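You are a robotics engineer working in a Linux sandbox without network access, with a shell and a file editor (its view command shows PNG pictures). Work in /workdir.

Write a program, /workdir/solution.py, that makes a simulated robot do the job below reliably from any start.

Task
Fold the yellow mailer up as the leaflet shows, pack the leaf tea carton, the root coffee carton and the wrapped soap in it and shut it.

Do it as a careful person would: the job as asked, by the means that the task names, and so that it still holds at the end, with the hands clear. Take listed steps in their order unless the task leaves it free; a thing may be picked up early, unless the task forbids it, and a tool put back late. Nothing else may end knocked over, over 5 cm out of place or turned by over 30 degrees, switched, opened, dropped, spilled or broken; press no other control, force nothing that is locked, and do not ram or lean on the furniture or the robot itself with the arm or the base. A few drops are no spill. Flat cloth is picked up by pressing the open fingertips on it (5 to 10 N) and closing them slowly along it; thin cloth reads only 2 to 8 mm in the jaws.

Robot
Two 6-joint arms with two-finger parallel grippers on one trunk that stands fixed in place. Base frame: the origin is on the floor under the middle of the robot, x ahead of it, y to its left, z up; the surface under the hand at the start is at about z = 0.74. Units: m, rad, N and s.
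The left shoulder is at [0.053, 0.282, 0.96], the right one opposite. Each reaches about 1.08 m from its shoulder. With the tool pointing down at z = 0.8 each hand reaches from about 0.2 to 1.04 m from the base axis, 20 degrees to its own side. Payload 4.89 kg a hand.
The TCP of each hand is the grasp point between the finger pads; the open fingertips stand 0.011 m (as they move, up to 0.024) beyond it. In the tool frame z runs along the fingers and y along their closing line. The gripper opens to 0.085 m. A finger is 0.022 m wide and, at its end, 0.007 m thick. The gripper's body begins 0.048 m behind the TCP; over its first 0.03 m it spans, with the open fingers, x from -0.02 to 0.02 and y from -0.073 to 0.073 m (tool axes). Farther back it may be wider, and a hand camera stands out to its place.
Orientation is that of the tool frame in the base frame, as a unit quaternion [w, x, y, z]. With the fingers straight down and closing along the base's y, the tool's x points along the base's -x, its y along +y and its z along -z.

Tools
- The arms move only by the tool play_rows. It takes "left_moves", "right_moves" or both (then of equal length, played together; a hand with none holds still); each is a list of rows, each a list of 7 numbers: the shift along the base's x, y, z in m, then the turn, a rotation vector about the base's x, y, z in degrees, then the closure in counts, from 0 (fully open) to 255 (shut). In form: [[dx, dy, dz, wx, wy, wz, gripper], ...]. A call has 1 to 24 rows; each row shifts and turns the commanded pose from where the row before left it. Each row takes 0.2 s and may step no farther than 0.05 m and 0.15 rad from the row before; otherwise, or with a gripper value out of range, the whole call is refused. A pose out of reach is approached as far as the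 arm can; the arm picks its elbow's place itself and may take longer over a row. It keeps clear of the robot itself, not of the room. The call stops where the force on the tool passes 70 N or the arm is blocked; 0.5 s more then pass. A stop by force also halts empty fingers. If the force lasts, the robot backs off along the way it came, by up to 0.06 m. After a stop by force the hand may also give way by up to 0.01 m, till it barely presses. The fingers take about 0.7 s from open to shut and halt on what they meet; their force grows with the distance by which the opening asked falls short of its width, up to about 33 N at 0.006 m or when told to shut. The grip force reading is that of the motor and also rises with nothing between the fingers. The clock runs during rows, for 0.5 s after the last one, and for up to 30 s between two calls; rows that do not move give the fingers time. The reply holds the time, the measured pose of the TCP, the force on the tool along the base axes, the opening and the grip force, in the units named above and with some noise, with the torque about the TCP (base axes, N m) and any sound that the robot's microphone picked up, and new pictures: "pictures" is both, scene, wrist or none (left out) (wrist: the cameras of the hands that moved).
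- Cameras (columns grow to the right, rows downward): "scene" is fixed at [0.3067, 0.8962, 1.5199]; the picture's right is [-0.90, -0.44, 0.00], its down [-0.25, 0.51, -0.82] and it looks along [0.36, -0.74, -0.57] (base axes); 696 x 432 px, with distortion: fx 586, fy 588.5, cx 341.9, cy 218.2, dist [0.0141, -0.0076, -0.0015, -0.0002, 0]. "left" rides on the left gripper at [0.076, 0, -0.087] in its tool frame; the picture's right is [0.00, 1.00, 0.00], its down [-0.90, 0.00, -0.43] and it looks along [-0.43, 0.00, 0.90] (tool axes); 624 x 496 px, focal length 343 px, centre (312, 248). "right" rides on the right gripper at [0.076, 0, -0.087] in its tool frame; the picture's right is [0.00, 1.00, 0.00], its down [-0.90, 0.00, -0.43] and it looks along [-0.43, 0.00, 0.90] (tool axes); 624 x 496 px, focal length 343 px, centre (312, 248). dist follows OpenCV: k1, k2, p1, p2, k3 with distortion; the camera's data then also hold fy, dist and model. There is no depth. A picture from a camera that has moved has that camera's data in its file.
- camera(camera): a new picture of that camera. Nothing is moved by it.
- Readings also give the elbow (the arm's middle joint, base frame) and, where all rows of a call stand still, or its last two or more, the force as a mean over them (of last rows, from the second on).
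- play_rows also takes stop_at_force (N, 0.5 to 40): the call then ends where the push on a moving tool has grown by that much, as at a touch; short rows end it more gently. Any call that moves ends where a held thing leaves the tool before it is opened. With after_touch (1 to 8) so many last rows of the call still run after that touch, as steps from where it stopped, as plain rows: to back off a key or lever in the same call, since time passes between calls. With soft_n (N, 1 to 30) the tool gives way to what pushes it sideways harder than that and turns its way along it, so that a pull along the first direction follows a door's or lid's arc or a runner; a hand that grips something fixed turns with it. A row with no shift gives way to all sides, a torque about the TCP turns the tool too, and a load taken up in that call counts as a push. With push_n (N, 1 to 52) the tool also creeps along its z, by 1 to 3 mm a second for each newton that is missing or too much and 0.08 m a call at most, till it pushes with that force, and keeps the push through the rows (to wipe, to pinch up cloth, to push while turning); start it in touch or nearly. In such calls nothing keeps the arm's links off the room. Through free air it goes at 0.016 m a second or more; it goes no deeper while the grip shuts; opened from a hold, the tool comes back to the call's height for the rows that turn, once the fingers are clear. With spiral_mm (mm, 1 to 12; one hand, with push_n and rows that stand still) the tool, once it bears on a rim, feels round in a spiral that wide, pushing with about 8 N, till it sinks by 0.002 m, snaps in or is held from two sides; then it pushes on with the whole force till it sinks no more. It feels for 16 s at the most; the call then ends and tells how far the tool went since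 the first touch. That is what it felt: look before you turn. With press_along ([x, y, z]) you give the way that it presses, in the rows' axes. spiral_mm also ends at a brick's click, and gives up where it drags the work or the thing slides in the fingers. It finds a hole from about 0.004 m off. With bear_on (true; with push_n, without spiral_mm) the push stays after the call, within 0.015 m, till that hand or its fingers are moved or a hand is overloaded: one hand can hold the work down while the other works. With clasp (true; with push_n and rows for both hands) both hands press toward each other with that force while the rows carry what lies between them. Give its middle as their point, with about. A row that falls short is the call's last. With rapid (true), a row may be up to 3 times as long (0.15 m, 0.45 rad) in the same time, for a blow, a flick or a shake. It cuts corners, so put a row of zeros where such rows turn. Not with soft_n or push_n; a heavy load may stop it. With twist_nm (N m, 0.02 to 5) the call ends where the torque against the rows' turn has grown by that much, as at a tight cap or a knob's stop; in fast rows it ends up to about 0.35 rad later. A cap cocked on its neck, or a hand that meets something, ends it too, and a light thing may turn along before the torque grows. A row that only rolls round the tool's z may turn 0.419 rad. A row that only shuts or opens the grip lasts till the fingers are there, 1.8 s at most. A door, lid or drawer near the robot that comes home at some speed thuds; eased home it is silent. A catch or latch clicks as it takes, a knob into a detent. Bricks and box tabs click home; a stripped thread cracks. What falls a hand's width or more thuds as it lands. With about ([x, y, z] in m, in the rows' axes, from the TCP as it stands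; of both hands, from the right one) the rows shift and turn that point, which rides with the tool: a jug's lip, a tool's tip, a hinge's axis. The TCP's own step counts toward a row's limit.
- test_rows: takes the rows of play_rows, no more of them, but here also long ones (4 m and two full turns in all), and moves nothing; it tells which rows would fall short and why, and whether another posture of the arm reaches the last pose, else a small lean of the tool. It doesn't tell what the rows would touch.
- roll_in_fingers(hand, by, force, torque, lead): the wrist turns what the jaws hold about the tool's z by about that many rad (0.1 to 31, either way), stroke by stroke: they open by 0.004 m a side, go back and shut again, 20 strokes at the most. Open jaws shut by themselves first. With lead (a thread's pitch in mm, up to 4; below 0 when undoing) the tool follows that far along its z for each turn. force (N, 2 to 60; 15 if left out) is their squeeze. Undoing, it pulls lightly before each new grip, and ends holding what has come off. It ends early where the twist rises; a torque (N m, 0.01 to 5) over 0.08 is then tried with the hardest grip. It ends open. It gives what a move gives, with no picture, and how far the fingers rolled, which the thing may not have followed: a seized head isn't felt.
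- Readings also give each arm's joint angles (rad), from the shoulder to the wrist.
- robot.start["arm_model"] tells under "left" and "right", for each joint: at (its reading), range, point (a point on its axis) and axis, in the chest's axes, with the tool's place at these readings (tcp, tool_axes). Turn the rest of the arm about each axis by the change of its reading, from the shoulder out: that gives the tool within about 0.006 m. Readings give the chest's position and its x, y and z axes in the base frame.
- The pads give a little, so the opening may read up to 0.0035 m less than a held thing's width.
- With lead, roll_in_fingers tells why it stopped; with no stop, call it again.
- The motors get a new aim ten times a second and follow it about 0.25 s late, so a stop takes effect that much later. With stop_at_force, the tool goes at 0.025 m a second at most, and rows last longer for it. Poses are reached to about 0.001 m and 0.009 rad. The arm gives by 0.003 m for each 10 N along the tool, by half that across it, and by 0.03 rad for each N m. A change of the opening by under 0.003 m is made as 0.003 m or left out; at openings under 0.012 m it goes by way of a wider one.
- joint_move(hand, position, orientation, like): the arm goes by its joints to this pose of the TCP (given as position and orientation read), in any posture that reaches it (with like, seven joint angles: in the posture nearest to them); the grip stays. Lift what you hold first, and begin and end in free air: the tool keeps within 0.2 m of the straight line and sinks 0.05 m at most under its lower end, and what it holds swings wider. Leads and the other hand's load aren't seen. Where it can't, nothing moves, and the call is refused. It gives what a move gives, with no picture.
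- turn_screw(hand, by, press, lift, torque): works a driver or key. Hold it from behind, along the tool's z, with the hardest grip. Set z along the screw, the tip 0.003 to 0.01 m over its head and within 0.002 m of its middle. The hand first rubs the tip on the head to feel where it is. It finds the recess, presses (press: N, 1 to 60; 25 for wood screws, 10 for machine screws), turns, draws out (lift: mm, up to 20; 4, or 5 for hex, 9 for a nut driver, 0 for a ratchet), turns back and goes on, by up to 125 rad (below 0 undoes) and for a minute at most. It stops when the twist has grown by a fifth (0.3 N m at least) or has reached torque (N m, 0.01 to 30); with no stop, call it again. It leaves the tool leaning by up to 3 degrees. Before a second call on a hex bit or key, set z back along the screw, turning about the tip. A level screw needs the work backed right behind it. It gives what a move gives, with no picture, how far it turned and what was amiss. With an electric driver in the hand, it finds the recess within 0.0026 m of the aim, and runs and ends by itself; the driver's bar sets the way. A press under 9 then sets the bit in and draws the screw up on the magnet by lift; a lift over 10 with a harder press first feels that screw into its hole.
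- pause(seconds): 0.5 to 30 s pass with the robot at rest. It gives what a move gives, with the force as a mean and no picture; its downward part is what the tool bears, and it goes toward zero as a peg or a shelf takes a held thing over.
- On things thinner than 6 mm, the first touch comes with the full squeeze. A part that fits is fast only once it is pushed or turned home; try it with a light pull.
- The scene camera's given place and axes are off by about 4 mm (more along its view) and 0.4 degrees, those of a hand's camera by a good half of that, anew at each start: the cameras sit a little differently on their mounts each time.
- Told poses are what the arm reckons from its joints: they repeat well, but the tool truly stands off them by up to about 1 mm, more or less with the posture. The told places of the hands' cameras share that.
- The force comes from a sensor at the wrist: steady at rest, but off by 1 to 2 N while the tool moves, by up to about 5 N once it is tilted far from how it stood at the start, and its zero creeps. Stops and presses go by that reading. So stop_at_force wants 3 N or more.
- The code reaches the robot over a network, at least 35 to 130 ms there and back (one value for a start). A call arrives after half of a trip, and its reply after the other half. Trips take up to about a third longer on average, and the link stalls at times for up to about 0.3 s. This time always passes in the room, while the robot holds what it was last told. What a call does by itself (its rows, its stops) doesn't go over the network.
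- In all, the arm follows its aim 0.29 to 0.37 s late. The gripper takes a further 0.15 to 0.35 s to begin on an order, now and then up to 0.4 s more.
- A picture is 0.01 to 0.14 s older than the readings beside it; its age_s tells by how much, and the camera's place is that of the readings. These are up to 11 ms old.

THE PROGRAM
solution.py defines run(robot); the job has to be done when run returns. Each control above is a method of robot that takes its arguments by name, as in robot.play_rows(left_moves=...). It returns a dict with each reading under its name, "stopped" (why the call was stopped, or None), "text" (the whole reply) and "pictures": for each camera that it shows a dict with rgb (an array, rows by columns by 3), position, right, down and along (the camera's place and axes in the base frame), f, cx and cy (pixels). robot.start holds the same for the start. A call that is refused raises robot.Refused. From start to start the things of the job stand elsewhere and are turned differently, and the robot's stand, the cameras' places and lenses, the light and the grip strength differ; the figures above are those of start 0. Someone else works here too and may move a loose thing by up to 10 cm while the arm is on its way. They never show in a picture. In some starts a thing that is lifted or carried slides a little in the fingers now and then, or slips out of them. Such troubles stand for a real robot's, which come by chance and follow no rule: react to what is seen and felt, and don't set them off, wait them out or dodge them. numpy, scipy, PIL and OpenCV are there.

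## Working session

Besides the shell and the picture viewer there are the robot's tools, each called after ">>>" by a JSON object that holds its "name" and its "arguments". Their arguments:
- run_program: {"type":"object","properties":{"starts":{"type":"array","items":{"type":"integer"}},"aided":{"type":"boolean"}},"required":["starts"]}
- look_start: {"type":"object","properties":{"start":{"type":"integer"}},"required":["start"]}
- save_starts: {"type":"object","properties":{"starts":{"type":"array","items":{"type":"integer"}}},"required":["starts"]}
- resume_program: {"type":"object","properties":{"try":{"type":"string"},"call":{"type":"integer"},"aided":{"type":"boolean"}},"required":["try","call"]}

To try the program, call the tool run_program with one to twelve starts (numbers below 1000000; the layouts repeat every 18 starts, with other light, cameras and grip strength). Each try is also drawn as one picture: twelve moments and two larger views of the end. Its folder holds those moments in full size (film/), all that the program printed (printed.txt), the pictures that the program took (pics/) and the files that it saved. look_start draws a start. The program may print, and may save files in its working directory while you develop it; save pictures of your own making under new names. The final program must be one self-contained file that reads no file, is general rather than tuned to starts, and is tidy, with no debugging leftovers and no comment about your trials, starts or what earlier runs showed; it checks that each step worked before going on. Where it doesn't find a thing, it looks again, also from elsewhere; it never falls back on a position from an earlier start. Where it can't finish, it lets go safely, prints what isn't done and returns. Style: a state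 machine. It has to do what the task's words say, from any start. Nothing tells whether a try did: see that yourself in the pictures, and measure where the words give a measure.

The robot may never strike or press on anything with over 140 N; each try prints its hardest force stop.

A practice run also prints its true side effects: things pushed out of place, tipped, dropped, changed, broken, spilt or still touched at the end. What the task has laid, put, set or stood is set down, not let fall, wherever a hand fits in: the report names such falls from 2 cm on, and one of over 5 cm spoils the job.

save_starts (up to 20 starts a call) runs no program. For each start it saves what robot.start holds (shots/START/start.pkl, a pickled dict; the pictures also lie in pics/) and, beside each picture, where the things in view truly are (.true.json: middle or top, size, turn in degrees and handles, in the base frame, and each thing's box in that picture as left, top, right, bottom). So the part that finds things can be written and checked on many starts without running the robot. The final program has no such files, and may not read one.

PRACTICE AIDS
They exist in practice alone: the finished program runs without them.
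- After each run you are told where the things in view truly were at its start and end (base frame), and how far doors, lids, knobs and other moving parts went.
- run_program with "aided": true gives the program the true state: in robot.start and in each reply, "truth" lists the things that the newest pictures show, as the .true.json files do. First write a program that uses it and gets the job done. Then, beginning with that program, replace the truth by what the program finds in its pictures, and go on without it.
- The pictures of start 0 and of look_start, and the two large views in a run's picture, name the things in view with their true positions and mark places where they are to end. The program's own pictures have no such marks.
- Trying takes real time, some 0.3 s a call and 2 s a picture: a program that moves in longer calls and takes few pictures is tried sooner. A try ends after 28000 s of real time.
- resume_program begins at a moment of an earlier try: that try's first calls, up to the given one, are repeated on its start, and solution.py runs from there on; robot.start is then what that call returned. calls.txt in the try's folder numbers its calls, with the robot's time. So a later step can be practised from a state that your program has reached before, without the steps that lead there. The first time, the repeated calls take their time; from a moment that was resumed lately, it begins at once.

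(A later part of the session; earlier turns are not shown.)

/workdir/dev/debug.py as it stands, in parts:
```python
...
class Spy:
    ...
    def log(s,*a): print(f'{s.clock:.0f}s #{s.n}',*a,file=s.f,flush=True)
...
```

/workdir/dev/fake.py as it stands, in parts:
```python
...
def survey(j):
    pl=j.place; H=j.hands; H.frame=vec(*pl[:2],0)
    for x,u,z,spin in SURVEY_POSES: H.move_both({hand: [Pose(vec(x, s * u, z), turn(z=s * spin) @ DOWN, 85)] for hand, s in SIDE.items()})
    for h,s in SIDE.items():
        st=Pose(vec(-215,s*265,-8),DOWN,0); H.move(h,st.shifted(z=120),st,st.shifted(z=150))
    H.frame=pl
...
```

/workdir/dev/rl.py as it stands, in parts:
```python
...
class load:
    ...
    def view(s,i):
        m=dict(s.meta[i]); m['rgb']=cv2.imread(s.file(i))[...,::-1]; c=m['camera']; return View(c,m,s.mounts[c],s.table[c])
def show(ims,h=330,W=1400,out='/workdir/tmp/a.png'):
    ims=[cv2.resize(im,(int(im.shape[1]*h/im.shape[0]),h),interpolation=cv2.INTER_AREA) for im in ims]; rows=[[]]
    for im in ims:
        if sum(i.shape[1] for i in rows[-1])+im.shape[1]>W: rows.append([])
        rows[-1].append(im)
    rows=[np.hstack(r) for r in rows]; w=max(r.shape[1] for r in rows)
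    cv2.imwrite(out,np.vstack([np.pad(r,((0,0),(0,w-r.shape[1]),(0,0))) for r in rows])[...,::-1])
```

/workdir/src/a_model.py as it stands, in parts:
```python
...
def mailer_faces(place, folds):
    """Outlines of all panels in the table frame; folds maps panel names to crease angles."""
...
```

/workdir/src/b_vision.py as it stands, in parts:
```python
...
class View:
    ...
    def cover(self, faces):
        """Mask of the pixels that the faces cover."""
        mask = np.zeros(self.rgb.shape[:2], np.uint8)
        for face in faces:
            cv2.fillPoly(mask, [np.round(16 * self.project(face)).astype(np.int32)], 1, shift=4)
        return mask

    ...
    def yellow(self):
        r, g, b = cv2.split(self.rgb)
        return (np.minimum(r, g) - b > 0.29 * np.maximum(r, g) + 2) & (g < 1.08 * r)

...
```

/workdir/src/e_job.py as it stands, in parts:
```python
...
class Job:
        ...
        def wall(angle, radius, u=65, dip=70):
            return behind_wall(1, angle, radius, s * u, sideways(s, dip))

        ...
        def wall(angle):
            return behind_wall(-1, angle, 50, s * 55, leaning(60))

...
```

>>> {"name": "run_program", "arguments": {"starts": [19,21,23,24,25,29], "aided": true}}

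```text
start 19: the program ran to its end; ended at 652 s after 407 calls; force stops 0; side effects: none; picture: runs/040_start19/film.png
truly, at the start (base frame, m): yellow mailer middle [0.756, 0.014, 0.741], turned -112.0 degrees; leaf tea carton middle [0.734, 0.343, 0.75], turned -10.0 degrees; yellow mailer inside top [0.76, 0.013, 0.743], turned -112.0 degrees; root coffee carton middle [0.711, -0.279, 0.75], turned 135.0 degrees; wrapped soap middle [0.805, -0.323, 0.749], turned 159.0 degrees; yellow mailer left front ear middle [0.725, 0.156, 0.741], turned to -0.0 degrees (shut 90.0, open 0.0); yellow mailer front wall middle [0.678, 0.046, 0.741], turned to 0.0 degrees (shut 90.0, open 0.0); yellow mailer left outer wall middle [0.805, 0.134, 0.741], turned to -0.0 degrees (shut 90.0, open 0.0); yellow mailer left wall top middle [0.818, 0.165, 0.741], turned to 0.0 degrees (shut 90.0, open 0.0); yellow mailer left inner wall middle [0.831, 0.196, 0.741], turned to 0.0 degrees (shut 90.0, open 0.0); crank knob middle [0.772, -0.475, 0.754], turned -90.0 degrees; yellow mailer right front ear middle [0.634, -0.064, 0.741], turned to -0.0 degrees (shut 90.0, open 0.0); mill drawer middle [0.753, -0.555, 0.758], turned -90.0 degrees; yellow mailer left back ear middle [0.878, 0.092, 0.741], turned to 0.0 degrees (shut 90.0, open 0.0); yellow mailer back wall middle [0.834, -0.018, 0.741], turned to -0.0 degrees (shut 90.0, open 0.0); knurled nut middle [0.862, -0.475, 0.748], turned -90.0 degrees
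truly, at the end (base frame, m): yellow mailer left wall top middle [0.725, 0.106, 0.803], turned to 85.3 degrees (shut 90.0, open 0.0); yellow mailer right wall top middle [0.723, -0.084, 0.802], turned to 94.9 degrees (shut 90.0, open 0.0); yellow mailer left outer wall middle [0.725, 0.11, 0.772], turned to 89.6 degrees (shut 90.0, open 0.0); yellow mailer right outer wall middle [0.723, -0.087, 0.772], turned to 89.6 degrees (shut 90.0, open 0.0); yellow mailer left inner wall middle [0.725, 0.102, 0.773], turned to 94.0 degrees (shut 90.0, open 0.0); yellow mailer left lid wing middle [0.726, 0.098, 0.778], turned to 90.5 degrees (shut 90.0, open 0.0); yellow mailer right inner wall middle [0.723, -0.081, 0.772], turned to 85.4 degrees (shut 90.0, open 0.0); yellow mailer right lid wing middle [0.724, -0.075, 0.778], turned to 92.5 degrees (shut 90.0, open 0.0); yellow mailer lid middle [0.724, 0.011, 0.8], turned to 91.3 degrees (shut 90.0, open 0.0); yellow mailer front wall middle [0.67, 0.012, 0.772], turned to 89.2 degrees (shut 90.0, open 0.0); yellow mailer back wall middle [0.777, 0.011, 0.772], turned to 91.2 degrees (shut 90.0, open 0.0); crank knob middle [0.772, -0.475, 0.754], turned -90.0 degrees; knurled nut middle [0.862, -0.475, 0.748], turned -90.0 degrees; mill drawer middle [0.753, -0.555, 0.758], turned -90.0 degrees; mill hopper middle [0.947, -0.53, 0.765], turned -90.0 degrees
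truly, parts that move: yellow mailer left front ear turns from 90 (shut) to 0 (open) degrees: -0 at the start, -50.9 to 157.1 on the way, 89.5 at the end; yellow mailer front wall turns from 90 (shut) to 0 (open) degrees: 0 at the start, -2.8 to 152.9 on the way, 89.2 at the end; yellow mailer left outer wall turns from 90 (shut) to 0 (open) degrees: -0 at the start, -0 to 90.4 on the way, 89.6 at the end; yellow mailer left wall top turns from 90 (shut) to 0 (open) degrees: 0 at the start, -0.1 to 98.8 on the way, 85.3 at the end; yellow mailer left inner wall turns from 90 (shut) to 0 (open) degrees: 0 at the start, 0 to 108.6 on the way, 94 at the end; yellow mailer right front ear turns from 90 (shut) to 0 (open) degrees: -0 at the start, -50.9 to 158.6 on the way, 89.5 at the end; yellow mailer left back ear turns from 90 (shut) to 0 (open) degrees: 0 at the start, -40.4 to 151 on the way, 89.5 at the end; yellow mailer back wall turns from 90 (shut) to 0 (open) degrees: -0 at the start, -0.3 to 150 on the way, 91.2 at the end
The mailer is folded, packed and shut.

start 21: the program ran to its end; ended at 670 s after 414 calls; force stops 0; side effects: none; picture: runs/040_start21/film.png
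truly, at the start (base frame, m): yellow mailer middle [0.772, -0.034, 0.741], turned -88.0 degrees; leaf tea carton middle [0.78, 0.273, 0.75], turned -63.0 degrees; yellow mailer inside top [0.776, -0.034, 0.743], turned -88.0 degrees; root coffee carton middle [0.719, -0.35, 0.75], turned 158.0 degrees; wrapped soap middle [0.848, -0.388, 0.749], turned -139.0 degrees; yellow mailer left inner wall middle [0.767, 0.162, 0.741], turned to 0.0 degrees (shut 90.0, open 0.0); yellow mailer left wall top middle [0.768, 0.129, 0.741], turned to 0.0 degrees (shut 90.0, open 0.0); yellow mailer left front ear middle [0.686, 0.082, 0.741], turned to -0.0 degrees (shut 90.0, open 0.0); yellow mailer left outer wall middle [0.769, 0.095, 0.741], turned to -0.0 degrees (shut 90.0, open 0.0); crank knob middle [0.722, -0.525, 0.754], turned -90.0 degrees; yellow mailer left back ear middle [0.852, 0.087, 0.741], turned to 0.0 degrees (shut 90.0, open 0.0); mill drawer middle [0.703, -0.605, 0.758], turned -90.0 degrees; yellow mailer front wall middle [0.688, -0.037, 0.741], turned to 0.0 degrees (shut 90.0, open 0.0); knurled nut middle [0.812, -0.525, 0.748], turned -90.0 degrees; yellow mailer right inner wall middle [0.778, -0.23, 0.741], turned to 0.0 degrees (shut 90.0, open 0.0); yellow mailer right front ear middle [0.693, -0.155, 0.741], turned to -0.0 degrees (shut 90.0, open 0.0)
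truly, at the end (base frame, m): yellow mailer left wall top middle [0.673, 0.063, 0.802], turned to 95.0 degrees (shut 90.0, open 0.0); yellow mailer right wall top middle [0.676, -0.127, 0.803], turned to 83.5 degrees (shut 90.0, open 0.0); yellow mailer left outer wall middle [0.673, 0.067, 0.772], turned to 89.6 degrees (shut 90.0, open 0.0); yellow mailer right outer wall middle [0.676, -0.13, 0.772], turned to 89.6 degrees (shut 90.0, open 0.0); yellow mailer left lid wing middle [0.674, 0.055, 0.778], turned to 90.7 degrees (shut 90.0, open 0.0); yellow mailer left inner wall middle [0.673, 0.06, 0.772], turned to 85.2 degrees (shut 90.0, open 0.0); yellow mailer right inner wall middle [0.676, -0.123, 0.773], turned to 95.8 degrees (shut 90.0, open 0.0); yellow mailer right lid wing middle [0.676, -0.118, 0.778], turned to 92.2 degrees (shut 90.0, open 0.0); yellow mailer lid middle [0.675, -0.032, 0.801], turned to 90.8 degrees (shut 90.0, open 0.0); yellow mailer back wall middle [0.728, -0.031, 0.772], turned to 91.2 degrees (shut 90.0, open 0.0); yellow mailer front wall middle [0.62, -0.032, 0.772], turned to 89.2 degrees (shut 90.0, open 0.0); crank knob middle [0.722, -0.525, 0.754], turned -90.0 degrees; knurled nut middle [0.812, -0.525, 0.748], turned -90.0 degrees; mill drawer middle [0.703, -0.605, 0.758], turned -90.0 degrees; mill hopper middle [0.897, -0.58, 0.765], turned -90.0 degrees
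truly, parts that move: yellow mailer left inner wall turns from 90 (shut) to 0 (open) degrees: 0 at the start, 0 to 106.8 on the way, 85.2 at the end; yellow mailer left wall top turns from 90 (shut) to 0 (open) degrees: 0 at the start, -0.1 to 99 on the way, 95 at the end; yellow mailer left front ear turns from 90 (shut) to 0 (open) degrees: -0 at the start, -46.3 to 170.9 on the way, 89.5 at the end; yellow mailer left outer wall turns from 90 (shut) to 0 (open) degrees: -0 at the start, -0 to 90.4 on the way, 89.6 at the end; yellow mailer left back ear turns from 90 (shut) to 0 (open) degrees: 0 at the start, -16.6 to 143.3 on the way, 89.5 at the end; yellow mailer front wall turns from 90 (shut) to 0 (open) degrees: 0 at the start, -2.9 to 151.6 on the way, 89.2 at the end; yellow mailer right inner wall turns from 90 (shut) to 0 (open) degrees: 0 at the start, 0 to 108 on the way, 95.8 at the end; yellow mailer right front ear turns from 90 (shut) to 0 (open) degrees: -0 at the start, -46.3 to 157.2 on the way, 89.5 at the end
The mailer is folded, packed and shut.

start 23: the program ran to its end; ended at 669 s after 407 calls; force stops 0; side effects: none; picture: runs/040_start23/film.png
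truly, at the start (base frame, m): yellow mailer middle [0.76, 0.002, 0.741], turned -72.0 degrees; leaf tea carton middle [0.758, 0.307, 0.75], turned -98.0 degrees; yellow mailer inside top [0.764, 0.003, 0.743], turned -72.0 degrees; root coffee carton middle [0.929, -0.233, 0.75], turned 178.0 degrees; wrapped soap middle [0.811, -0.297, 0.749], turned 84.0 degrees; yellow mailer left front ear middle [0.644, 0.089, 0.741], turned to -0.0 degrees (shut 90.0, open 0.0); yellow mailer left inner wall middle [0.699, 0.189, 0.741], turned to 0.0 degrees (shut 90.0, open 0.0); yellow mailer left wall top middle [0.709, 0.157, 0.741], turned to 0.0 degrees (shut 90.0, open 0.0); yellow mailer left outer wall middle [0.72, 0.125, 0.741], turned to -0.0 degrees (shut 90.0, open 0.0); yellow mailer front wall middle [0.68, -0.024, 0.741], turned to 0.0 degrees (shut 90.0, open 0.0); yellow mailer left back ear middle [0.802, 0.141, 0.741], turned to 0.0 degrees (shut 90.0, open 0.0); crank knob middle [0.722, -0.425, 0.754], turned -90.0 degrees; yellow mailer right front ear middle [0.718, -0.136, 0.741], turned to -0.0 degrees (shut 90.0, open 0.0); mill drawer middle [0.703, -0.505, 0.758], turned -90.0 degrees; yellow mailer right inner wall middle [0.821, -0.184, 0.741], turned to 0.0 degrees (shut 90.0, open 0.0); yellow mailer right wall top middle [0.81, -0.153, 0.741], turned to 0.0 degrees (shut 90.0, open 0.0)
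truly, at the end (base frame, m): yellow mailer left wall top middle [0.672, 0.087, 0.803], turned to 85.4 degrees (shut 90.0, open 0.0); yellow mailer right wall top middle [0.672, -0.103, 0.802], turned to 94.9 degrees (shut 90.0, open 0.0); yellow mailer left outer wall middle [0.672, 0.09, 0.772], turned to 89.6 degrees (shut 90.0, open 0.0); yellow mailer right outer wall middle [0.672, -0.107, 0.772], turned to 89.6 degrees (shut 90.0, open 0.0); yellow mailer left inner wall middle [0.672, 0.083, 0.773], turned to 93.9 degrees (shut 90.0, open 0.0); yellow mailer left lid wing middle [0.673, 0.078, 0.778], turned to 92.7 degrees (shut 90.0, open 0.0); yellow mailer right inner wall middle [0.672, -0.1, 0.772], turned to 85.3 degrees (shut 90.0, open 0.0); yellow mailer right lid wing middle [0.673, -0.094, 0.778], turned to 92.4 degrees (shut 90.0, open 0.0); crank knob middle [0.722, -0.425, 0.754], turned -90.0 degrees; yellow mailer lid middle [0.672, -0.008, 0.8], turned to 91.3 degrees (shut 90.0, open 0.0); knurled nut middle [0.812, -0.425, 0.748], turned -90.0 degrees; yellow mailer tuck flap middle [0.621, -0.008, 0.771], turned to 88.3 degrees (shut 90.0, open 0.0); yellow mailer back wall middle [0.726, -0.008, 0.772], turned to 91.2 degrees (shut 90.0, open 0.0); yellow mailer front wall middle [0.618, -0.008, 0.772], turned to 89.2 degrees (shut 90.0, open 0.0); mill drawer middle [0.703, -0.505, 0.758], turned -90.0 degrees; mill hopper middle [0.897, -0.48, 0.765], turned -90.0 degrees
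truly, parts that move: yellow mailer left front ear turns from 90 (shut) to 0 (open) degrees: -0 at the start, -44.3 to 158.3 on the way, 89.5 at the end; yellow mailer left inner wall turns from 90 (shut) to 0 (open) degrees: 0 at the start, 0 to 106.1 on the way, 93.9 at the end; yellow mailer left wall top turns from 90 (shut) to 0 (open) degrees: 0 at the start, -0.1 to 98.3 on the way, 85.4 at the end; yellow mailer left outer wall turns from 90 (shut) to 0 (open) degrees: -0 at the start, -0 to 90 on the way, 89.6 at the end; yellow mailer front wall turns from 90 (shut) to 0 (open) degrees: 0 at the start, -2.9 to 151.1 on the way, 89.2 at the end; yellow mailer left back ear turns from 90 (shut) to 0 (open) degrees: 0 at the start, -52.2 to 151.8 on the way, 89.5 at the end; yellow mailer right front ear turns from 90 (shut) to 0 (open) degrees: -0 at the start, -44.3 to 163 on the way, 89.5 at the end; yellow mailer right inner wall turns from 90 (shut) to 0 (open) degrees: 0 at the start, 0 to 108.2 on the way, 85.3 at the end
The mailer is folded, packed and shut.

start 24: the program ran to its end; ended at 479 s after 288 calls; force stops 1, the hardest at 70 N; side effects: none; picture: runs/040_start24/film.png
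truly, at the start (base frame, m): yellow mailer middle [0.776, 0.22, 0.741], turned -115.0 degrees; leaf tea carton middle [0.798, 0.549, 0.75], turned -77.0 degrees; yellow mailer inside top [0.78, 0.218, 0.743], turned -115.0 degrees; root coffee carton middle [0.914, -0.135, 0.75], turned -103.0 degrees; wrapped soap middle [0.787, -0.072, 0.749], turned 2.0 degrees; yellow mailer right inner wall middle [0.694, 0.041, 0.741], turned to 0.0 degrees (shut 90.0, open 0.0); yellow mailer right wall top middle [0.708, 0.071, 0.741], turned to 0.0 degrees (shut 90.0, open 0.0); yellow mailer right outer wall middle [0.722, 0.102, 0.741], turned to -0.0 degrees (shut 90.0, open 0.0); yellow mailer right front ear middle [0.651, 0.146, 0.741], turned to -0.0 degrees (shut 90.0, open 0.0); yellow mailer right back ear middle [0.802, 0.077, 0.741], turned to 0.0 degrees (shut 90.0, open 0.0); crank knob middle [0.772, -0.325, 0.754], turned -90.0 degrees; yellow mailer right lid wing middle [0.883, 0.05, 0.741], turned to 0.0 degrees (shut 90.0, open 0.0); yellow mailer front wall middle [0.699, 0.255, 0.741], turned to 0.0 degrees (shut 90.0, open 0.0); yellow mailer left front ear middle [0.75, 0.362, 0.741], turned to -0.0 degrees (shut 90.0, open 0.0); mill drawer middle [0.753, -0.405, 0.758], turned -90.0 degrees; knurled nut middle [0.862, -0.325, 0.748], turned -90.0 degrees
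truly, at the end (base frame, m): yellow mailer middle [0.674, 0.228, 0.741], turned -91.0 degrees; leaf tea carton middle [0.798, 0.549, 0.75], turned -77.0 degrees; yellow mailer inside top [0.678, 0.228, 0.743], turned -91.0 degrees; root coffee carton middle [0.914, -0.135, 0.75], turned -103.0 degrees; wrapped soap middle [0.787, -0.072, 0.749], turned 2.0 degrees; yellow mailer right lid wing middle [0.727, 0.117, 0.855], turned to 0.1 degrees (shut 90.0, open 0.0); yellow mailer left lid wing middle [0.728, 0.336, 0.855], turned to 9.4 degrees (shut 90.0, open 0.0); yellow mailer left wall top middle [0.676, 0.323, 0.803], turned to 81.0 degrees (shut 90.0, open 0.0); yellow mailer right wall top middle [0.672, 0.133, 0.802], turned to 92.8 degrees (shut 90.0, open 0.0); yellow mailer left outer wall middle [0.676, 0.326, 0.772], turned to 89.6 degrees (shut 90.0, open 0.0); yellow mailer right outer wall middle [0.672, 0.129, 0.772], turned to 89.5 degrees (shut 90.0, open 0.0); yellow mailer left front ear middle [0.646, 0.324, 0.771], turned to 89.5 degrees (shut 90.0, open 0.0); yellow mailer left inner wall middle [0.676, 0.319, 0.774], turned to 98.2 degrees (shut 90.0, open 0.0); yellow mailer left back ear middle [0.707, 0.322, 0.771], turned to 89.5 degrees (shut 90.0, open 0.0); yellow mailer right back ear middle [0.702, 0.132, 0.771], turned to 89.5 degrees (shut 90.0, open 0.0); yellow mailer right inner wall middle [0.672, 0.137, 0.772], turned to 86.5 degrees (shut 90.0, open 0.0)
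truly, parts that move: yellow mailer right inner wall turns from 90 (shut) to 0 (open) degrees: 0 at the start, 0 to 100.3 on the way, 86.5 at the end; yellow mailer right wall top turns from 90 (shut) to 0 (open) degrees: 0 at the start, -0.1 to 98.5 on the way, 92.8 at the end; yellow mailer right outer wall turns from 90 (shut) to 0 (open) degrees: -0 at the start, -0 to 90.4 on the way, 89.5 at the end; yellow mailer right front ear turns from 90 (shut) to 0 (open) degrees: -0 at the start, -29.3 to 159.3 on the way, 89.5 at the end; yellow mailer right back ear turns from 90 (shut) to 0 (open) degrees: 0 at the start, -16.5 to 148.2 on the way, 89.5 at the end; yellow mailer right lid wing turns from 90 (shut) to 0 (open) degrees: 0 at the start, 0 to 0.1 on the way, 0.1 at the end; yellow mailer front wall turns from 90 (shut) to 0 (open) degrees: 0 at the start, -2.9 to 147.5 on the way, 89.4 at the end; yellow mailer left front ear turns from 90 (shut) to 0 (open) degrees: -0 at the start, -29.3 to 154.8 on the way, 89.5 at the end
Setback while rolling the side walls in: the arm could not finish its move (stopped in row 8 (left hand): the force on the tool passed its limit at 70 N (the readings are from after the stop); the commanded pose is now the measured one).
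Setback while rolling the side walls in: the tabs of the right wall did not click home.
Not done: rolling the side walls in; packing the goods; folding the lid's wings; folding the tuck flap; shutting the lid.

start 25: the program ran to its end; ended at 546 s after 339 calls; force stops 0; side effects: none; picture: runs/040_start25/film.png
truly, at the start (base frame, m): yellow mailer middle [0.782, -0.031, 0.741], turned -90.0 degrees; leaf tea carton middle [0.649, 0.2, 0.75], turned -147.0 degrees; yellow mailer inside top [0.786, -0.031, 0.743], turned -90.0 degrees; root coffee carton middle [0.659, -0.32, 0.75], turned -73.0 degrees; wrapped soap middle [0.975, -0.256, 0.749], turned -53.0 degrees; yellow mailer left front ear middle [0.698, 0.087, 0.741], turned to -0.0 degrees (shut 90.0, open 0.0); yellow mailer left inner wall middle [0.781, 0.165, 0.741], turned to 0.0 degrees (shut 90.0, open 0.0); yellow mailer left wall top middle [0.781, 0.132, 0.741], turned to 0.0 degrees (shut 90.0, open 0.0); crank knob middle [0.722, -0.525, 0.754], turned -90.0 degrees; yellow mailer left outer wall middle [0.781, 0.098, 0.741], turned to -0.0 degrees (shut 90.0, open 0.0); yellow mailer right front ear middle [0.7, -0.15, 0.741], turned to -0.0 degrees (shut 90.0, open 0.0); yellow mailer right inner wall middle [0.783, -0.227, 0.741], turned to 0.0 degrees (shut 90.0, open 0.0); yellow mailer right wall top middle [0.783, -0.194, 0.741], turned to 0.0 degrees (shut 90.0, open 0.0); mill drawer middle [0.703, -0.605, 0.758], turned -90.0 degrees; yellow mailer front wall middle [0.698, -0.032, 0.741], turned to 0.0 degrees (shut 90.0, open 0.0); yellow mailer right outer wall middle [0.783, -0.16, 0.741], turned to -0.0 degrees (shut 90.0, open 0.0)
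truly, at the end (base frame, m): yellow mailer middle [0.672, -0.026, 0.741], turned -90.0 degrees; leaf tea carton middle [0.668, 0.012, 0.753], turned -180.0 degrees; yellow mailer inside top [0.676, -0.026, 0.743], turned -90.0 degrees; root coffee carton middle [0.659, -0.32, 0.75], turned -73.0 degrees; wrapped soap middle [0.975, -0.256, 0.749], turned -53.0 degrees; yellow mailer tuck flap middle [0.727, -0.026, 0.934], turned to -0.0 degrees (shut 90.0, open 0.0); yellow mailer lid middle [0.727, -0.026, 0.855], turned to 0.0 degrees (shut 90.0, open 0.0); yellow mailer left lid wing middle [0.726, 0.083, 0.855], turned to 1.2 degrees (shut 90.0, open 0.0); yellow mailer left wall top middle [0.672, 0.069, 0.803], turned to 83.5 degrees (shut 90.0, open 0.0); yellow mailer front wall middle [0.618, -0.027, 0.772], turned to 89.3 degrees (shut 90.0, open 0.0); yellow mailer left inner wall middle [0.672, 0.065, 0.773], turned to 95.7 degrees (shut 90.0, open 0.0); yellow mailer left front ear middle [0.641, 0.069, 0.771], turned to 89.5 degrees (shut 90.0, open 0.0); yellow mailer left outer wall middle [0.672, 0.072, 0.772], turned to 89.6 degrees (shut 90.0, open 0.0); yellow mailer right lid wing middle [0.724, -0.135, 0.855], turned to 9.1 degrees (shut 90.0, open 0.0); yellow mailer left back ear middle [0.702, 0.069, 0.771], turned to 89.5 degrees (shut 90.0, open 0.0); yellow mailer back wall middle [0.726, -0.026, 0.772], turned to 89.6 degrees (shut 90.0, open 0.0)
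truly, parts that move: yellow mailer left front ear turns from 90 (shut) to 0 (open) degrees: -0 at the start, -40.1 to 156.8 on the way, 89.5 at the end; yellow mailer left inner wall turns from 90 (shut) to 0 (open) degrees: 0 at the start, 0 to 107.8 on the way, 95.7 at the end; yellow mailer left wall top turns from 90 (shut) to 0 (open) degrees: 0 at the start, -0.1 to 99.1 on the way, 83.5 at the end; yellow mailer left outer wall turns from 90 (shut) to 0 (open) degrees: -0 at the start, -0 to 90.3 on the way, 89.6 at the end; yellow mailer right front ear turns from 90 (shut) to 0 (open) degrees: -0 at the start, -40.1 to 156 on the way, 89.5 at the end; yellow mailer right inner wall turns from 90 (shut) to 0 (open) degrees: 0 at the start, 0 to 108.2 on the way, 97.7 at the end; yellow mailer right wall top turns from 90 (shut) to 0 (open) degrees: 0 at the start, -0.1 to 98.1 on the way, 81.5 at the end; yellow mailer front wall turns from 90 (shut) to 0 (open) degrees: 0 at the start, -2.9 to 150 on the way, 89.3 at the end
Setback while packing the goods: the arm could not finish its move (stopped in row 11 (left hand): the held thing left the tool; the commanded pose is now the measured one).
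Setback while packing the goods: the leaf tea carton could not be picked up.
Not done: packing the goods; folding the lid's wings; folding the tuck flap; shutting the lid.

start 29: the program ran to its end; ended at 795 s after 505 calls; force stops 0; side effects: none; picture: runs/040_start29/film.png
truly, at the start (base frame, m): yellow mailer middle [0.77, 0.107, 0.741], turned -118.0 degrees; leaf tea carton middle [0.735, 0.371, 0.75], turned 110.0 degrees; yellow mailer inside top [0.773, 0.105, 0.743], turned -118.0 degrees; root coffee carton middle [0.964, -0.152, 0.75], turned -48.0 degrees; wrapped soap middle [0.759, -0.144, 0.749], turned -89.0 degrees; yellow mailer front wall middle [0.695, 0.147, 0.741], turned to 0.0 degrees (shut 90.0, open 0.0); yellow mailer left front ear middle [0.753, 0.25, 0.741], turned to -0.0 degrees (shut 90.0, open 0.0); yellow mailer right inner wall middle [0.676, -0.066, 0.741], turned to 0.0 degrees (shut 90.0, open 0.0); yellow mailer right wall top middle [0.692, -0.037, 0.741], turned to 0.0 degrees (shut 90.0, open 0.0); yellow mailer right front ear middle [0.64, 0.042, 0.741], turned to -0.0 degrees (shut 90.0, open 0.0); yellow mailer right outer wall middle [0.708, -0.007, 0.741], turned to -0.0 degrees (shut 90.0, open 0.0); yellow mailer left outer wall middle [0.831, 0.22, 0.741], turned to -0.0 degrees (shut 90.0, open 0.0); yellow mailer left wall top middle [0.847, 0.25, 0.741], turned to 0.0 degrees (shut 90.0, open 0.0); yellow mailer left inner wall middle [0.863, 0.279, 0.741], turned to 0.0 degrees (shut 90.0, open 0.0); yellow mailer right back ear middle [0.786, -0.037, 0.741], turned to 0.0 degrees (shut 90.0, open 0.0)
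truly, at the end (base frame, m): yellow mailer middle [0.724, 0.102, 0.742], turned -91.0 degrees; yellow mailer left wall top middle [0.725, 0.197, 0.803], turned to 87.9 degrees (shut 90.0, open 0.0); yellow mailer right wall top middle [0.723, 0.007, 0.802], turned to 94.9 degrees (shut 90.0, open 0.0); yellow mailer left outer wall middle [0.725, 0.2, 0.772], turned to 89.5 degrees (shut 90.0, open 0.0); yellow mailer right outer wall middle [0.723, 0.003, 0.772], turned to 89.6 degrees (shut 90.0, open 0.0); yellow mailer left inner wall middle [0.725, 0.193, 0.773], turned to 91.5 degrees (shut 90.0, open 0.0); yellow mailer left lid wing middle [0.726, 0.187, 0.778], turned to 93.5 degrees (shut 90.0, open 0.0); yellow mailer right inner wall middle [0.723, 0.01, 0.772], turned to 85.4 degrees (shut 90.0, open 0.0); yellow mailer right lid wing middle [0.724, 0.016, 0.778], turned to 92.3 degrees (shut 90.0, open 0.0); yellow mailer lid middle [0.724, 0.102, 0.8], turned to 91.3 degrees (shut 90.0, open 0.0); yellow mailer tuck flap middle [0.673, 0.102, 0.771], turned to 88.3 degrees (shut 90.0, open 0.0); yellow mailer front wall middle [0.67, 0.102, 0.772], turned to 89.2 degrees (shut 90.0, open 0.0); yellow mailer back wall middle [0.777, 0.101, 0.772], turned to 91.2 degrees (shut 90.0, open 0.0); crank knob middle [0.772, -0.375, 0.754], turned -90.0 degrees; knurled nut middle [0.862, -0.375, 0.748], turned -90.0 degrees; mill drawer middle [0.753, -0.455, 0.758], turned -90.0 degrees
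truly, parts that move: yellow mailer front wall turns from 90 (shut) to 0 (open) degrees: 0 at the start, -3 to 149.2 on the way, 89.2 at the end; yellow mailer left front ear turns from 90 (shut) to 0 (open) degrees: -0 at the start, -36.9 to 160 on the way, 89.5 at the end; yellow mailer right inner wall turns from 90 (shut) to 0 (open) degrees: 0 at the start, 0 to 108.6 on the way, 85.4 at the end; yellow mailer right wall top turns from 90 (shut) to 0 (open) degrees: 0 at the start, -0.1 to 98.6 on the way, 94.9 at the end; yellow mailer right front ear turns from 90 (shut) to 0 (open) degrees: -0 at the start, -36.9 to 164.1 on the way, 89.5 at the end; yellow mailer right outer wall turns from 90 (shut) to 0 (open) degrees: -0 at the start, -0 to 90 on the way, 89.6 at the end; yellow mailer left outer wall turns from 90 (shut) to 0 (open) degrees: -0 at the start, -0 to 90.3 on the way, 89.5 at the end; yellow mailer left wall top turns from 90 (shut) to 0 (open) degrees: 0 at the start, -0.1 to 98.1 on the way, 87.9 at the end
Setback while packing the goods: the arm could not finish its move (stopped in row 4 (right hand): the held thing left the tool; the commanded pose is now the measured one).
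Setback while folding the lid's wings: the left wing stands at 76 degrees.
The mailer is folded, packed and shut.
```

```bash
cd /workdir && cat > dev/sum.sh <<'E'
#!/bin/bash
# sum.sh RUN : failures and last state of each start
for d in /workdir/runs/$(printf %03d $1)_start*; do echo "== ${d##*/}"; grep -h "FAILED" $d/log.txt | cut -c1-170; grep -h "DONE" $d/log.txt | tail -${2:-1} | cut -c1-190; done
E
chmod +x dev/sum.sh; dev/sum.sh 40; grep -h "DONE BACK\|DONE EARS" runs/040*/log.txt | cut -c1-150
```

```text
== 040_start19
652s #407 DONE SHUT resume at 404 BW=91 FW=89 LFE=90 LIW=94 LOW=90 LWT=85 LW=90 L=91 RFE=90 RIW=85 ROW=90 RWT=95 RW=92
== 040_start21
670s #414 DONE SHUT resume at 411 BW=91 FW=89 LFE=90 LIW=85 LOW=90 LWT=95 LW=91 L=91 RFE=90 RIW=96 ROW=90 RWT=84 RW=92
== 040_start23
669s #407 DONE SHUT resume at 404 BW=91 F=88 FW=89 LFE=90 LIW=94 LOW=90 LWT=85 LW=93 L=91 RFE=90 RIW=85 ROW=90 RWT=95 RW=92
== 040_start24
412s #252 FAILED SIDE_WALLS the arm could not finish its move (stopped in row 8 (left hand): the force on the tool passed its limit at 70 N (the readings are from after t
475s #286 FAILED SIDE_WALLS the tabs of the right wall did not click home
312s #188 DONE EARS resume at 185 LBE=86 LW=9 RBE=84 RFE=91
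== 040_start25
495s #307 FAILED PACK the arm could not finish its move (stopped in row 11 (left hand): the held thing left the tool; the commanded pose is now the measured one)
541s #337 FAILED PACK the leaf tea carton could not be picked up
454s #271 DONE SIDE_WALLS resume at 268 LBE=90 LFE=90 LIW=96 LOW=90 LWT=84 LW=1 RBE=90 RFE=90 RIW=98 ROW=90 RWT=82 RW=9
== 040_start29
573s #360 FAILED PACK the arm could not finish its move (stopped in row 4 (right hand): the held thing left the tool; the commanded pose is now the measured one)
688s #433 FAILED WINGS the left wing stands at 76 degrees
795s #505 DONE SHUT resume at 502 BW=91 F=88 FW=89 LFE=90 LIW=92 LOW=90 LWT=88 LW=94 L=91 RFE=90 RIW=85 ROW=90 RWT=95 RW=92
128s #85 DONE BACK_WALL resume at 82 LBE=-18 LW=20 RBE=-18
306s #182 DONE EARS resume at 179 LBE=87 LFE=89 LW=10 RBE=89 RFE=90
124s #81 DONE BACK_WALL resume at 78 LBE=-17 RBE=-17 RW=18
304s #184 DONE EARS resume at 181 LBE=82 RBE=87 RFE=90 RW=10
126s #82 DONE BACK_WALL resume at 79 LBE=-26 LW=18 RBE=-26
309s #181 DONE EARS resume at 178 LBE=87 LFE=90 LW=8 RFE=93
131s #86 DONE BACK_WALL resume at 83 LBE=-16 LW=19 RBE=-16
312s #188 DONE EARS resume at 185 LBE=86 LW=9 RBE=84 RFE=91
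154s #98 DONE BACK_WALL resume at 95 LBE=-15 RBE=-15 RW=18
341s #202 DONE EARS resume at 199 LFE=90 LW=1 RBE=88 RFE=89 RW=9
176s #112 DONE BACK_WALL resume at 109 LBE=-22 LW=19 RBE=-22
376s #234 DONE EARS resume at 231 LBE=87 LFE=92 LW=11 RBE=86 RFE=93
```

```bash
cd /workdir && f(){ awk -v a=$2 -v b=$3 '{n=substr($2,2)+0} n>=a&&n<=b' runs/$1/log.txt | sed 's/  */ /g; s/\[ /[/g; s/; the commanded.*//' | cut -c1-${4:-170}; }; declare -f f > dev/f.sh; f 040_start24 243 258; echo; f 040_start25 291 309;  echo; f 040_start29 354 366
```

```text
390s #243 mv _press:782 L[7.3 36.2 2.9] F[-3.5 -0.4 16.3] w0.0 g32.5
391s #244 mv _press:782 L[7.3 36.2 2.8] F[-4.7 0.2 23. ] w0.0 g31.5
391s #247 FIT side_walls/_once/_side_wall/_pin_base/_hold_down/_check_hold/_track [670.3 218.5 0.2] err [0.2 -0.4 0.5] share 0.74 moved [0. -0.1 0. ] back wall=87(87.9) f
397s #248 mv _side_wall:1134 R[-83.6 -200.9 -11.3] F[1. 4.7 2. ] w0.0 g33.7
404s #249 mv _side_wall:1134 R[-10.9 -136.9 87.6] F[0.4 1.2 1.6] w60.1
404s #250 mv _side_wall:1134 R[-10.8 -129. 89.6] F[0.4 0.8 1.6] w60.1
410s #251 mv _side_wall:1135 R[-10.7 -86.3 14.8] F[0.4 3.6 3.2] w27.7
412s #252 mv _pinch_wall:1155 R[-10.2 -92. 11.6] F[1.3 0.3 -1.8] w9.4 g15.5 !!stopped in row 8 (left hand): the force on the tool passed its limit at 70 N (the readings a
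412s #252 FAILED SIDE_WALLS the arm could not finish its move (stopped in row 8 (left hand): the force on the tool passed its limit at 70 N (the readings are from after t
416s #253 mv let_go:1233 R[-18.6 -91.9 152.3] F[0.2 1.3 0.6] w20.5 !!heard: click, click
419s #254 mv let_go:1233 L[-2.2 41.2 148.8] F[-0.1 -0.1 0.2] w20.2
423s #255 mv _observe:748 L[0.9 230.2 158.6] F[1.6 3. 1.1] w85.0 R[-0.2 -229.6 161.8] F[-0.7 3.6 2.7] w85.3
423s #258 FIT take_stock/_observe [674.2 228.7 -0.7] err [1.2 1.3 0.5] share 0.71 moved [3.9 10.1 -0.8] back wall=89(None) front wall=88(None)
423s #258 FOLD front wall 88 true None
423s #258 FOLD back wall 88 true None
423s #258 FOLD lid 2 true None
423s #258 FOLD flap -4 true None
423s #258 FOLD left front ear 88 true 89.5
423s #258 FOLD left back ear 88 true 89.5
423s #258 FOLD left wing 6 true 9.4
423s #258 FOLD left outer wall 88 true 89.6
423s #258 FOLD left wall top 98 true 81.0
423s #258 FOLD left inner wall 90 true 98.2
423s #258 FOLD right front ear 88 true None
423s #258 FOLD right back ear 88 true 89.5
423s #258 FOLD right wing 0 true 0.1
423s #258 FOLD right outer wall 126 true 89.6
423s #258 FOLD right wall top 2 true 80.4
423s #258 FOLD right inner wall 0 true 98.8

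477s #293 FIT pack/_slide/_observe [672.4 -26.6 0.4] err [0.4 -0.3 0.4] share 0.88 moved [0.7 0. 0.2] back wall=90(None) front wall=89(None)
481s #294 mv _find_good:879 L[2.6 260.8 280.7] F[-0.7 0. 0.6] w84.7
481s #295 GOOD pack/_once/_pack_good/_pick/_find_good leaf tea carton [660.1 257.5 -180.4] err [1.1 -0.5 -0.4]
485s #297 mv _pick:909 L[-7.4 284.5 44.7] F[-0.1 -0.9 1.2] w64.4
485s #298 GOOD pack/_once/_pack_good/_pick leaf tea carton [660.1 257.6 -180.4] err [1.1 -0.4 -0.4]
486s #299 mv _pick:915 L[-7.5 284.5 32.3] F[-0.7 -1. 1.1] w64.4
488s #300 mv _pick:916 L[-7.1 284.5 10.1] F[-0.5 -1.2 0.9] w64.4
489s #301 mv _pick:920 L[-7.9 284.8 10. ] F[-0.3 -0.5 0. ] w41.6 g6.4
490s #302 mv _carry:935 L[-8. 284.9 42. ] F[-0.2 -0.6 0. ] w41.6 g6.2
492s #303 mv _carry:935 L[-4.1 240.5 42.1] F[0.3 -0.2 1. ] w41.6 g6.3
492s #306 FIT pack/_once/_pack_good/_track [672.1 -25.9 0.3] err [0.1 0.6 0.2] share 0.56 moved [-0.3 0.7 -0. ] back wall=90(None) front wall=89(89.3)
495s #307 mv _carry:935 L[7.6 30.2 84.1] F[-0. -0.1 1.3] w39.1 !!stopped in row 11 (left hand): the held thing left the tool
495s #307 FAILED PACK the arm could not finish its move (stopped in row 11 (left hand): the held thing left the tool
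497s #308 mv let_go:1233 L[-12.8 30.9 152.7] F[-0.2 -1.3 0.1] w39.1
499s #309 mv let_go:1233 R[-2. -287.7 194.7] F[-1.7 0.1 3.6] w84.7

566s #354 mv _pick:909 R[52.4 -271.5 46.4] F[0.7 0.8 -0.3] w61.5
566s #355 GOOD pack/_once/_pack_good/_pick wrapped soap [778.5 -170.8 -179.6] err [0.5 0.2 0.4]
567s #356 mv _pick:915 R[52.5 -271.7 33.5] F[1.2 0.7 -0.6] w61.5
569s #357 mv _pick:916 R[52.5 -271.7 11.3] F[0.6 0.6 -1.1] w61.5
570s #358 mv _pick:920 R[52.6 -270.9 11.8] F[0.5 0.4 -0.9] w40.0 g4.4
571s #359 mv _carry:935 R[52.6 -271.2 43.7] F[0.1 1.1 -1.6] w40.0 g4.9
573s #360 mv _carry:935 R[-7.7 -239.5 43.7] F[0.7 1. -0.6] w37.5 !!stopped in row 4 (right hand): the held thing left the tool
573s #360 FAILED PACK the arm could not finish its move (stopped in row 4 (right hand): the held thing left the tool
575s #361 mv let_go:1233 R[-27.9 -239.4 149.7] F[0.1 0.9 -0.6] w37.5
577s #362 mv let_go:1233 L[-48.1 221. 222.1] F[1.3 0.5 -0.7] w85.3
581s #363 mv _observe:748 L[1.3 230. 160.1] F[1.4 3.5 -3.2] w85.3 R[-1.7 -230.2 159.8] F[0.4 2. 0.2] w84.8
581s #366 FIT take_stock/_observe [723.6 100.5 0.3] err [0.3 -0.9 0.6] share 0.71 moved [0. -0.2 -0.1] back wall=90(None) front wall=89(None)
581s #366 FOLD front wall 88 true None
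581s #366 FOLD back wall 90 true None
581s #366 FOLD lid 0 true -0.0
581s #366 FOLD flap -2 true -0.0
581s #366 FOLD left front ear 88 true 89.5
581s #366 FOLD left back ear 88 true 89.5
581s #366 FOLD left wing 10 true 12.8
581s #366 FOLD left outer wall 84 true 89.5
581s #366 FOLD left wall top 90 true 87.9
581s #366 FOLD left inner wall 90 true 91.4
581s #366 FOLD right front ear 88 true 89.5
581s #366 FOLD right back ear 88 true 89.5
581s #366 FOLD right wing 0 true -0.5
581s #366 FOLD right outer wall 90 true 89.6
581s #366 FOLD right wall top 90 true 81.5
581s #366 FOLD right inner wall 90 true 97.7
```

```bash
cd /workdir
python3 - <<'E'
import pickle,glob,numpy as np
for d in sorted(glob.glob('runs/03[345]_*')+glob.glob('runs/040_*')):
    try: M=pickle.load(open(d+'/data.pkl','rb'))['meta']
    except Exception: continue
    last={}; out=[]
    for i,m in enumerate(M):
        for t in m['truth'] or []:
            n=t['name']
            if n.startswith('yellow mailer '): continue
            c=np.array(t['centre'])*1000
            if n in last and np.linalg.norm(c-last[n])>15 and (n!='yellow mailer' or i<22): out.append(f"{n.split()[1][:4]}@{i}:{np.linalg.norm(c-last[n]):.0f}")
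            last[n]=c
    print(d[5:],len(M),*out[:7])
E
```

```text
033_start18 79 mail@19:40
033_start20 26 soap@15:85 soap@16:92 soap@18:86 soap@19:114
034_start18 139 mail@19:36 tea@96:103 tea@99:185 coff@102:127 coff@105:185 soap@108:230 soap@111:241
034_start20 107 soap@15:194 tea@90:165 tea@93:185 coff@96:204 coff@99:186
035_start19 136 mail@19:36
035_start21 124 mail@19:101
035_start22 169 mail@19:49 tea@114:214 tea@117:184 coff@120:85 coff@123:185 soap@126:174 soap@129:241
035_start23 160 mail@19:88 tea@117:123 tea@120:187 coff@123:268 coff@126:189 soap@129:161 soap@132:241
035_start24 9
035_start25 72 tea@17:60
035_start29 178 tea@15:27 soap@18:32 tea@126:69 tea@129:186 coff@132:250 coff@135:183 soap@138:75
035_start30 157 mail@19:77 tea@105:136 tea@108:183 coff@111:66 coff@114:184 soap@117:240 soap@120:241
040_start19 163 mail@19:36 tea@108:99 tea@111:185 coff@114:60 coff@117:184 soap@120:136 soap@123:240
040_start21 163 mail@19:101 tea@108:139 tea@111:185 coff@114:100 coff@117:186 soap@120:220 soap@123:240
040_start23 160 mail@19:87 tea@105:127 tea@108:185 coff@111:266 coff@114:186 soap@117:158 soap@120:242
040_start24 115 mail@19:52
040_start25 136 tea@17:59 tea@122:55 tea@125:204
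040_start29 198 tea@15:28 soap@18:33 tea@126:71 tea@129:184 coff@132:254 coff@135:185 soap@138:46
```

```bash
cd /workdir && python3 - <<'E'
import re,glob,numpy as np
S={}
for f in glob.glob('runs/03[45]_*/log.txt')+glob.glob('runs/040_*/log.txt'):
    for l in open(f):
        m=re.search(r'FIT (\w+)\S*?(_observe|_track) \[.*?\] err \[(.*?)\] share ([\d.]+)',l)
        if m:
            e=np.array(m[3].split(),float)
            if np.nanmax(abs(e))<3: S.setdefault((m[2],m[1]),[]).append(float(m[4]))
            elif m[2]=='_track' or float(m[4])>0.5: print(f[5:16],l[:150].strip())
for k,v in sorted(S.items()): print(k,len(v),np.percentile(v,[0,10,50]).round(2))
E
grep -h "FOLD .* wing [6-9][0-9] \|FOLD .* wing 1[0-9][0-9]" runs/040*/log.txt | awk '{printf "%s(%s) ",$6,$8}'; echo; grep -h "FOLD flap [2-9][0-9]" runs/040*/log.txt | awk '{printf "%s(%s) ",$5,$7}'; echo; grep -h "FOLD lid [2-9][0-9]" runs/040*/log.txt | awk '{printf "%s(%s) ",$5,$7}'
```

```text
035_start21 131s #93 FIT front_wall/_hold_base/_check_hold/_track [653.  -34.2   1.8] err [-0.  -3.2 -0.4] share 0.71 moved [-0.6 -1.  -0.1] back wall=87(86.0)
035_start21 351s #218 FIT take_stock/_observe [621.4 -43.1  -1. ] err [ 0.4 -3.1  0.2] share 0.56 moved [-0.8  0.5 -0.3] back wall=83(None) front wall=87(None)
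035_start21 409s #250 FIT side_walls/_once/_side_wall/_confirm/_observe [622.1 -41.1  -1.9] err [ 0.7 -3.1  0.2] share 0.73 moved [ 0.9  1.9 -0.6] back wall=80(No
035_start21 415s #256 FIT take_stock/_observe [622.  -41.6  -1.9] err [ 0.7 -3.6  0.1] share 0.82 moved [-0.1 -0.5 -0. ] back wall=80(None) front wall=86(None)
040_start21 193s #138 FIT ears/_once/_fold_ears/_pin_base/_hold_down/_check_hold/_track [619.3 -33.4   0.1] err [-0.7 -3.  -0.4] share 0.63 moved [-0.7 -1.3 -0.2]
('_observe', 'back_wall') 33 [0.46 0.53 0.77]
('_observe', 'ears') 42 [0.51 0.59 0.75]
('_observe', 'flap') 6 [0.8  0.82 0.94]
('_observe', 'front_wall') 15 [0.55 0.57 0.63]
('_observe', 'make_room') 15 [0.63 0.7  0.86]
('_observe', 'pack') 20 [0.72 0.74 0.84]
('_observe', 'shut') 6 [0.75 0.78 0.95]
('_observe', 'side_walls') 36 [0.73 0.78 0.82]
('_observe', 'survey') 15 [0.64 0.69 0.86]
('_observe', 'take_stock') 22 [0.46 0.51 0.71]
('_observe', 'wings') 18 [0.71 0.75 0.81]
('_track', 'back_wall') 65 [0.4  0.43 0.61]
('_track', 'ears') 100 [0.36 0.46 0.6 ]
('_track', 'flap') 11 [0.67 0.71 0.82]
('_track', 'front_wall') 28 [0.42 0.59 0.68]
('_track', 'pack') 61 [0.31 0.56 0.67]
('_track', 'shut') 11 [0.72 0.74 0.82]
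('_track', 'side_walls') 79 [0.44 0.63 0.75]
('_track', 'wings') 38 [0.55 0.59 0.74]
86(92.6) 88(90.5) 92(90.9) 90(92.3) 90(92.4) 92(92.8) 92(92.3) 76(91.8) 76(91.8) 90(92.3) 90(93.6) 
46(44.8) 46(45.0) 46(None) 46(None) 
90(91.3) 90(90.8) 90(91.3) 90(91.3) 
```

```bash
cd /workdir && cat > tmp/v.py <<'E'
exec(open('dev/rl.py').read())
def draw(v,place,folds,crop=True):
    im=np.ascontiguousarray(v.picture['rgb']).copy(); F=mailer_faces(place,folds)
    c,_=cv2.findContours(v.yellow.astype(np.uint8),cv2.RETR_LIST,cv2.CHAIN_APPROX_NONE); cv2.drawContours(im,c,-1,(0,0,255),1)
    c,_=cv2.findContours(v.cover(F),cv2.RETR_LIST,cv2.CHAIN_APPROX_NONE); cv2.drawContours(im,c,-1,(255,0,0),1)
    ys,xs=np.nonzero(v.cover(F))
    return im[max(0,ys.min()-15):ys.max()+15,max(0,xs.min()-15):xs.max()+15] if crop and len(ys) else im
E
cat tmp/v.py | tail -6 >> dev/rl.py; cat > tmp/v.py <<'E'
exec(open('dev/rl.py').read())
R=load('40_29'); f=[f for f in R.fits if f[0]=='fold' and f[5]=='left wing' and f[6] and f[6]>80][0]
ims=[draw(R.view(i),f[3],{**f[4],'left wing':92}) for i in f[2]]
R=load('40_21'); f=[f for f in R.fits if f[0]=='fit' and f[1].startswith('back_wall/_slide/_observe')][0]
ims+=[draw(R.view(i),f[6],f[4]) for i in f[2]]
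show(ims,h=300,W=1300)
E
python3 tmp/v.py
```

```text
(no output)
```

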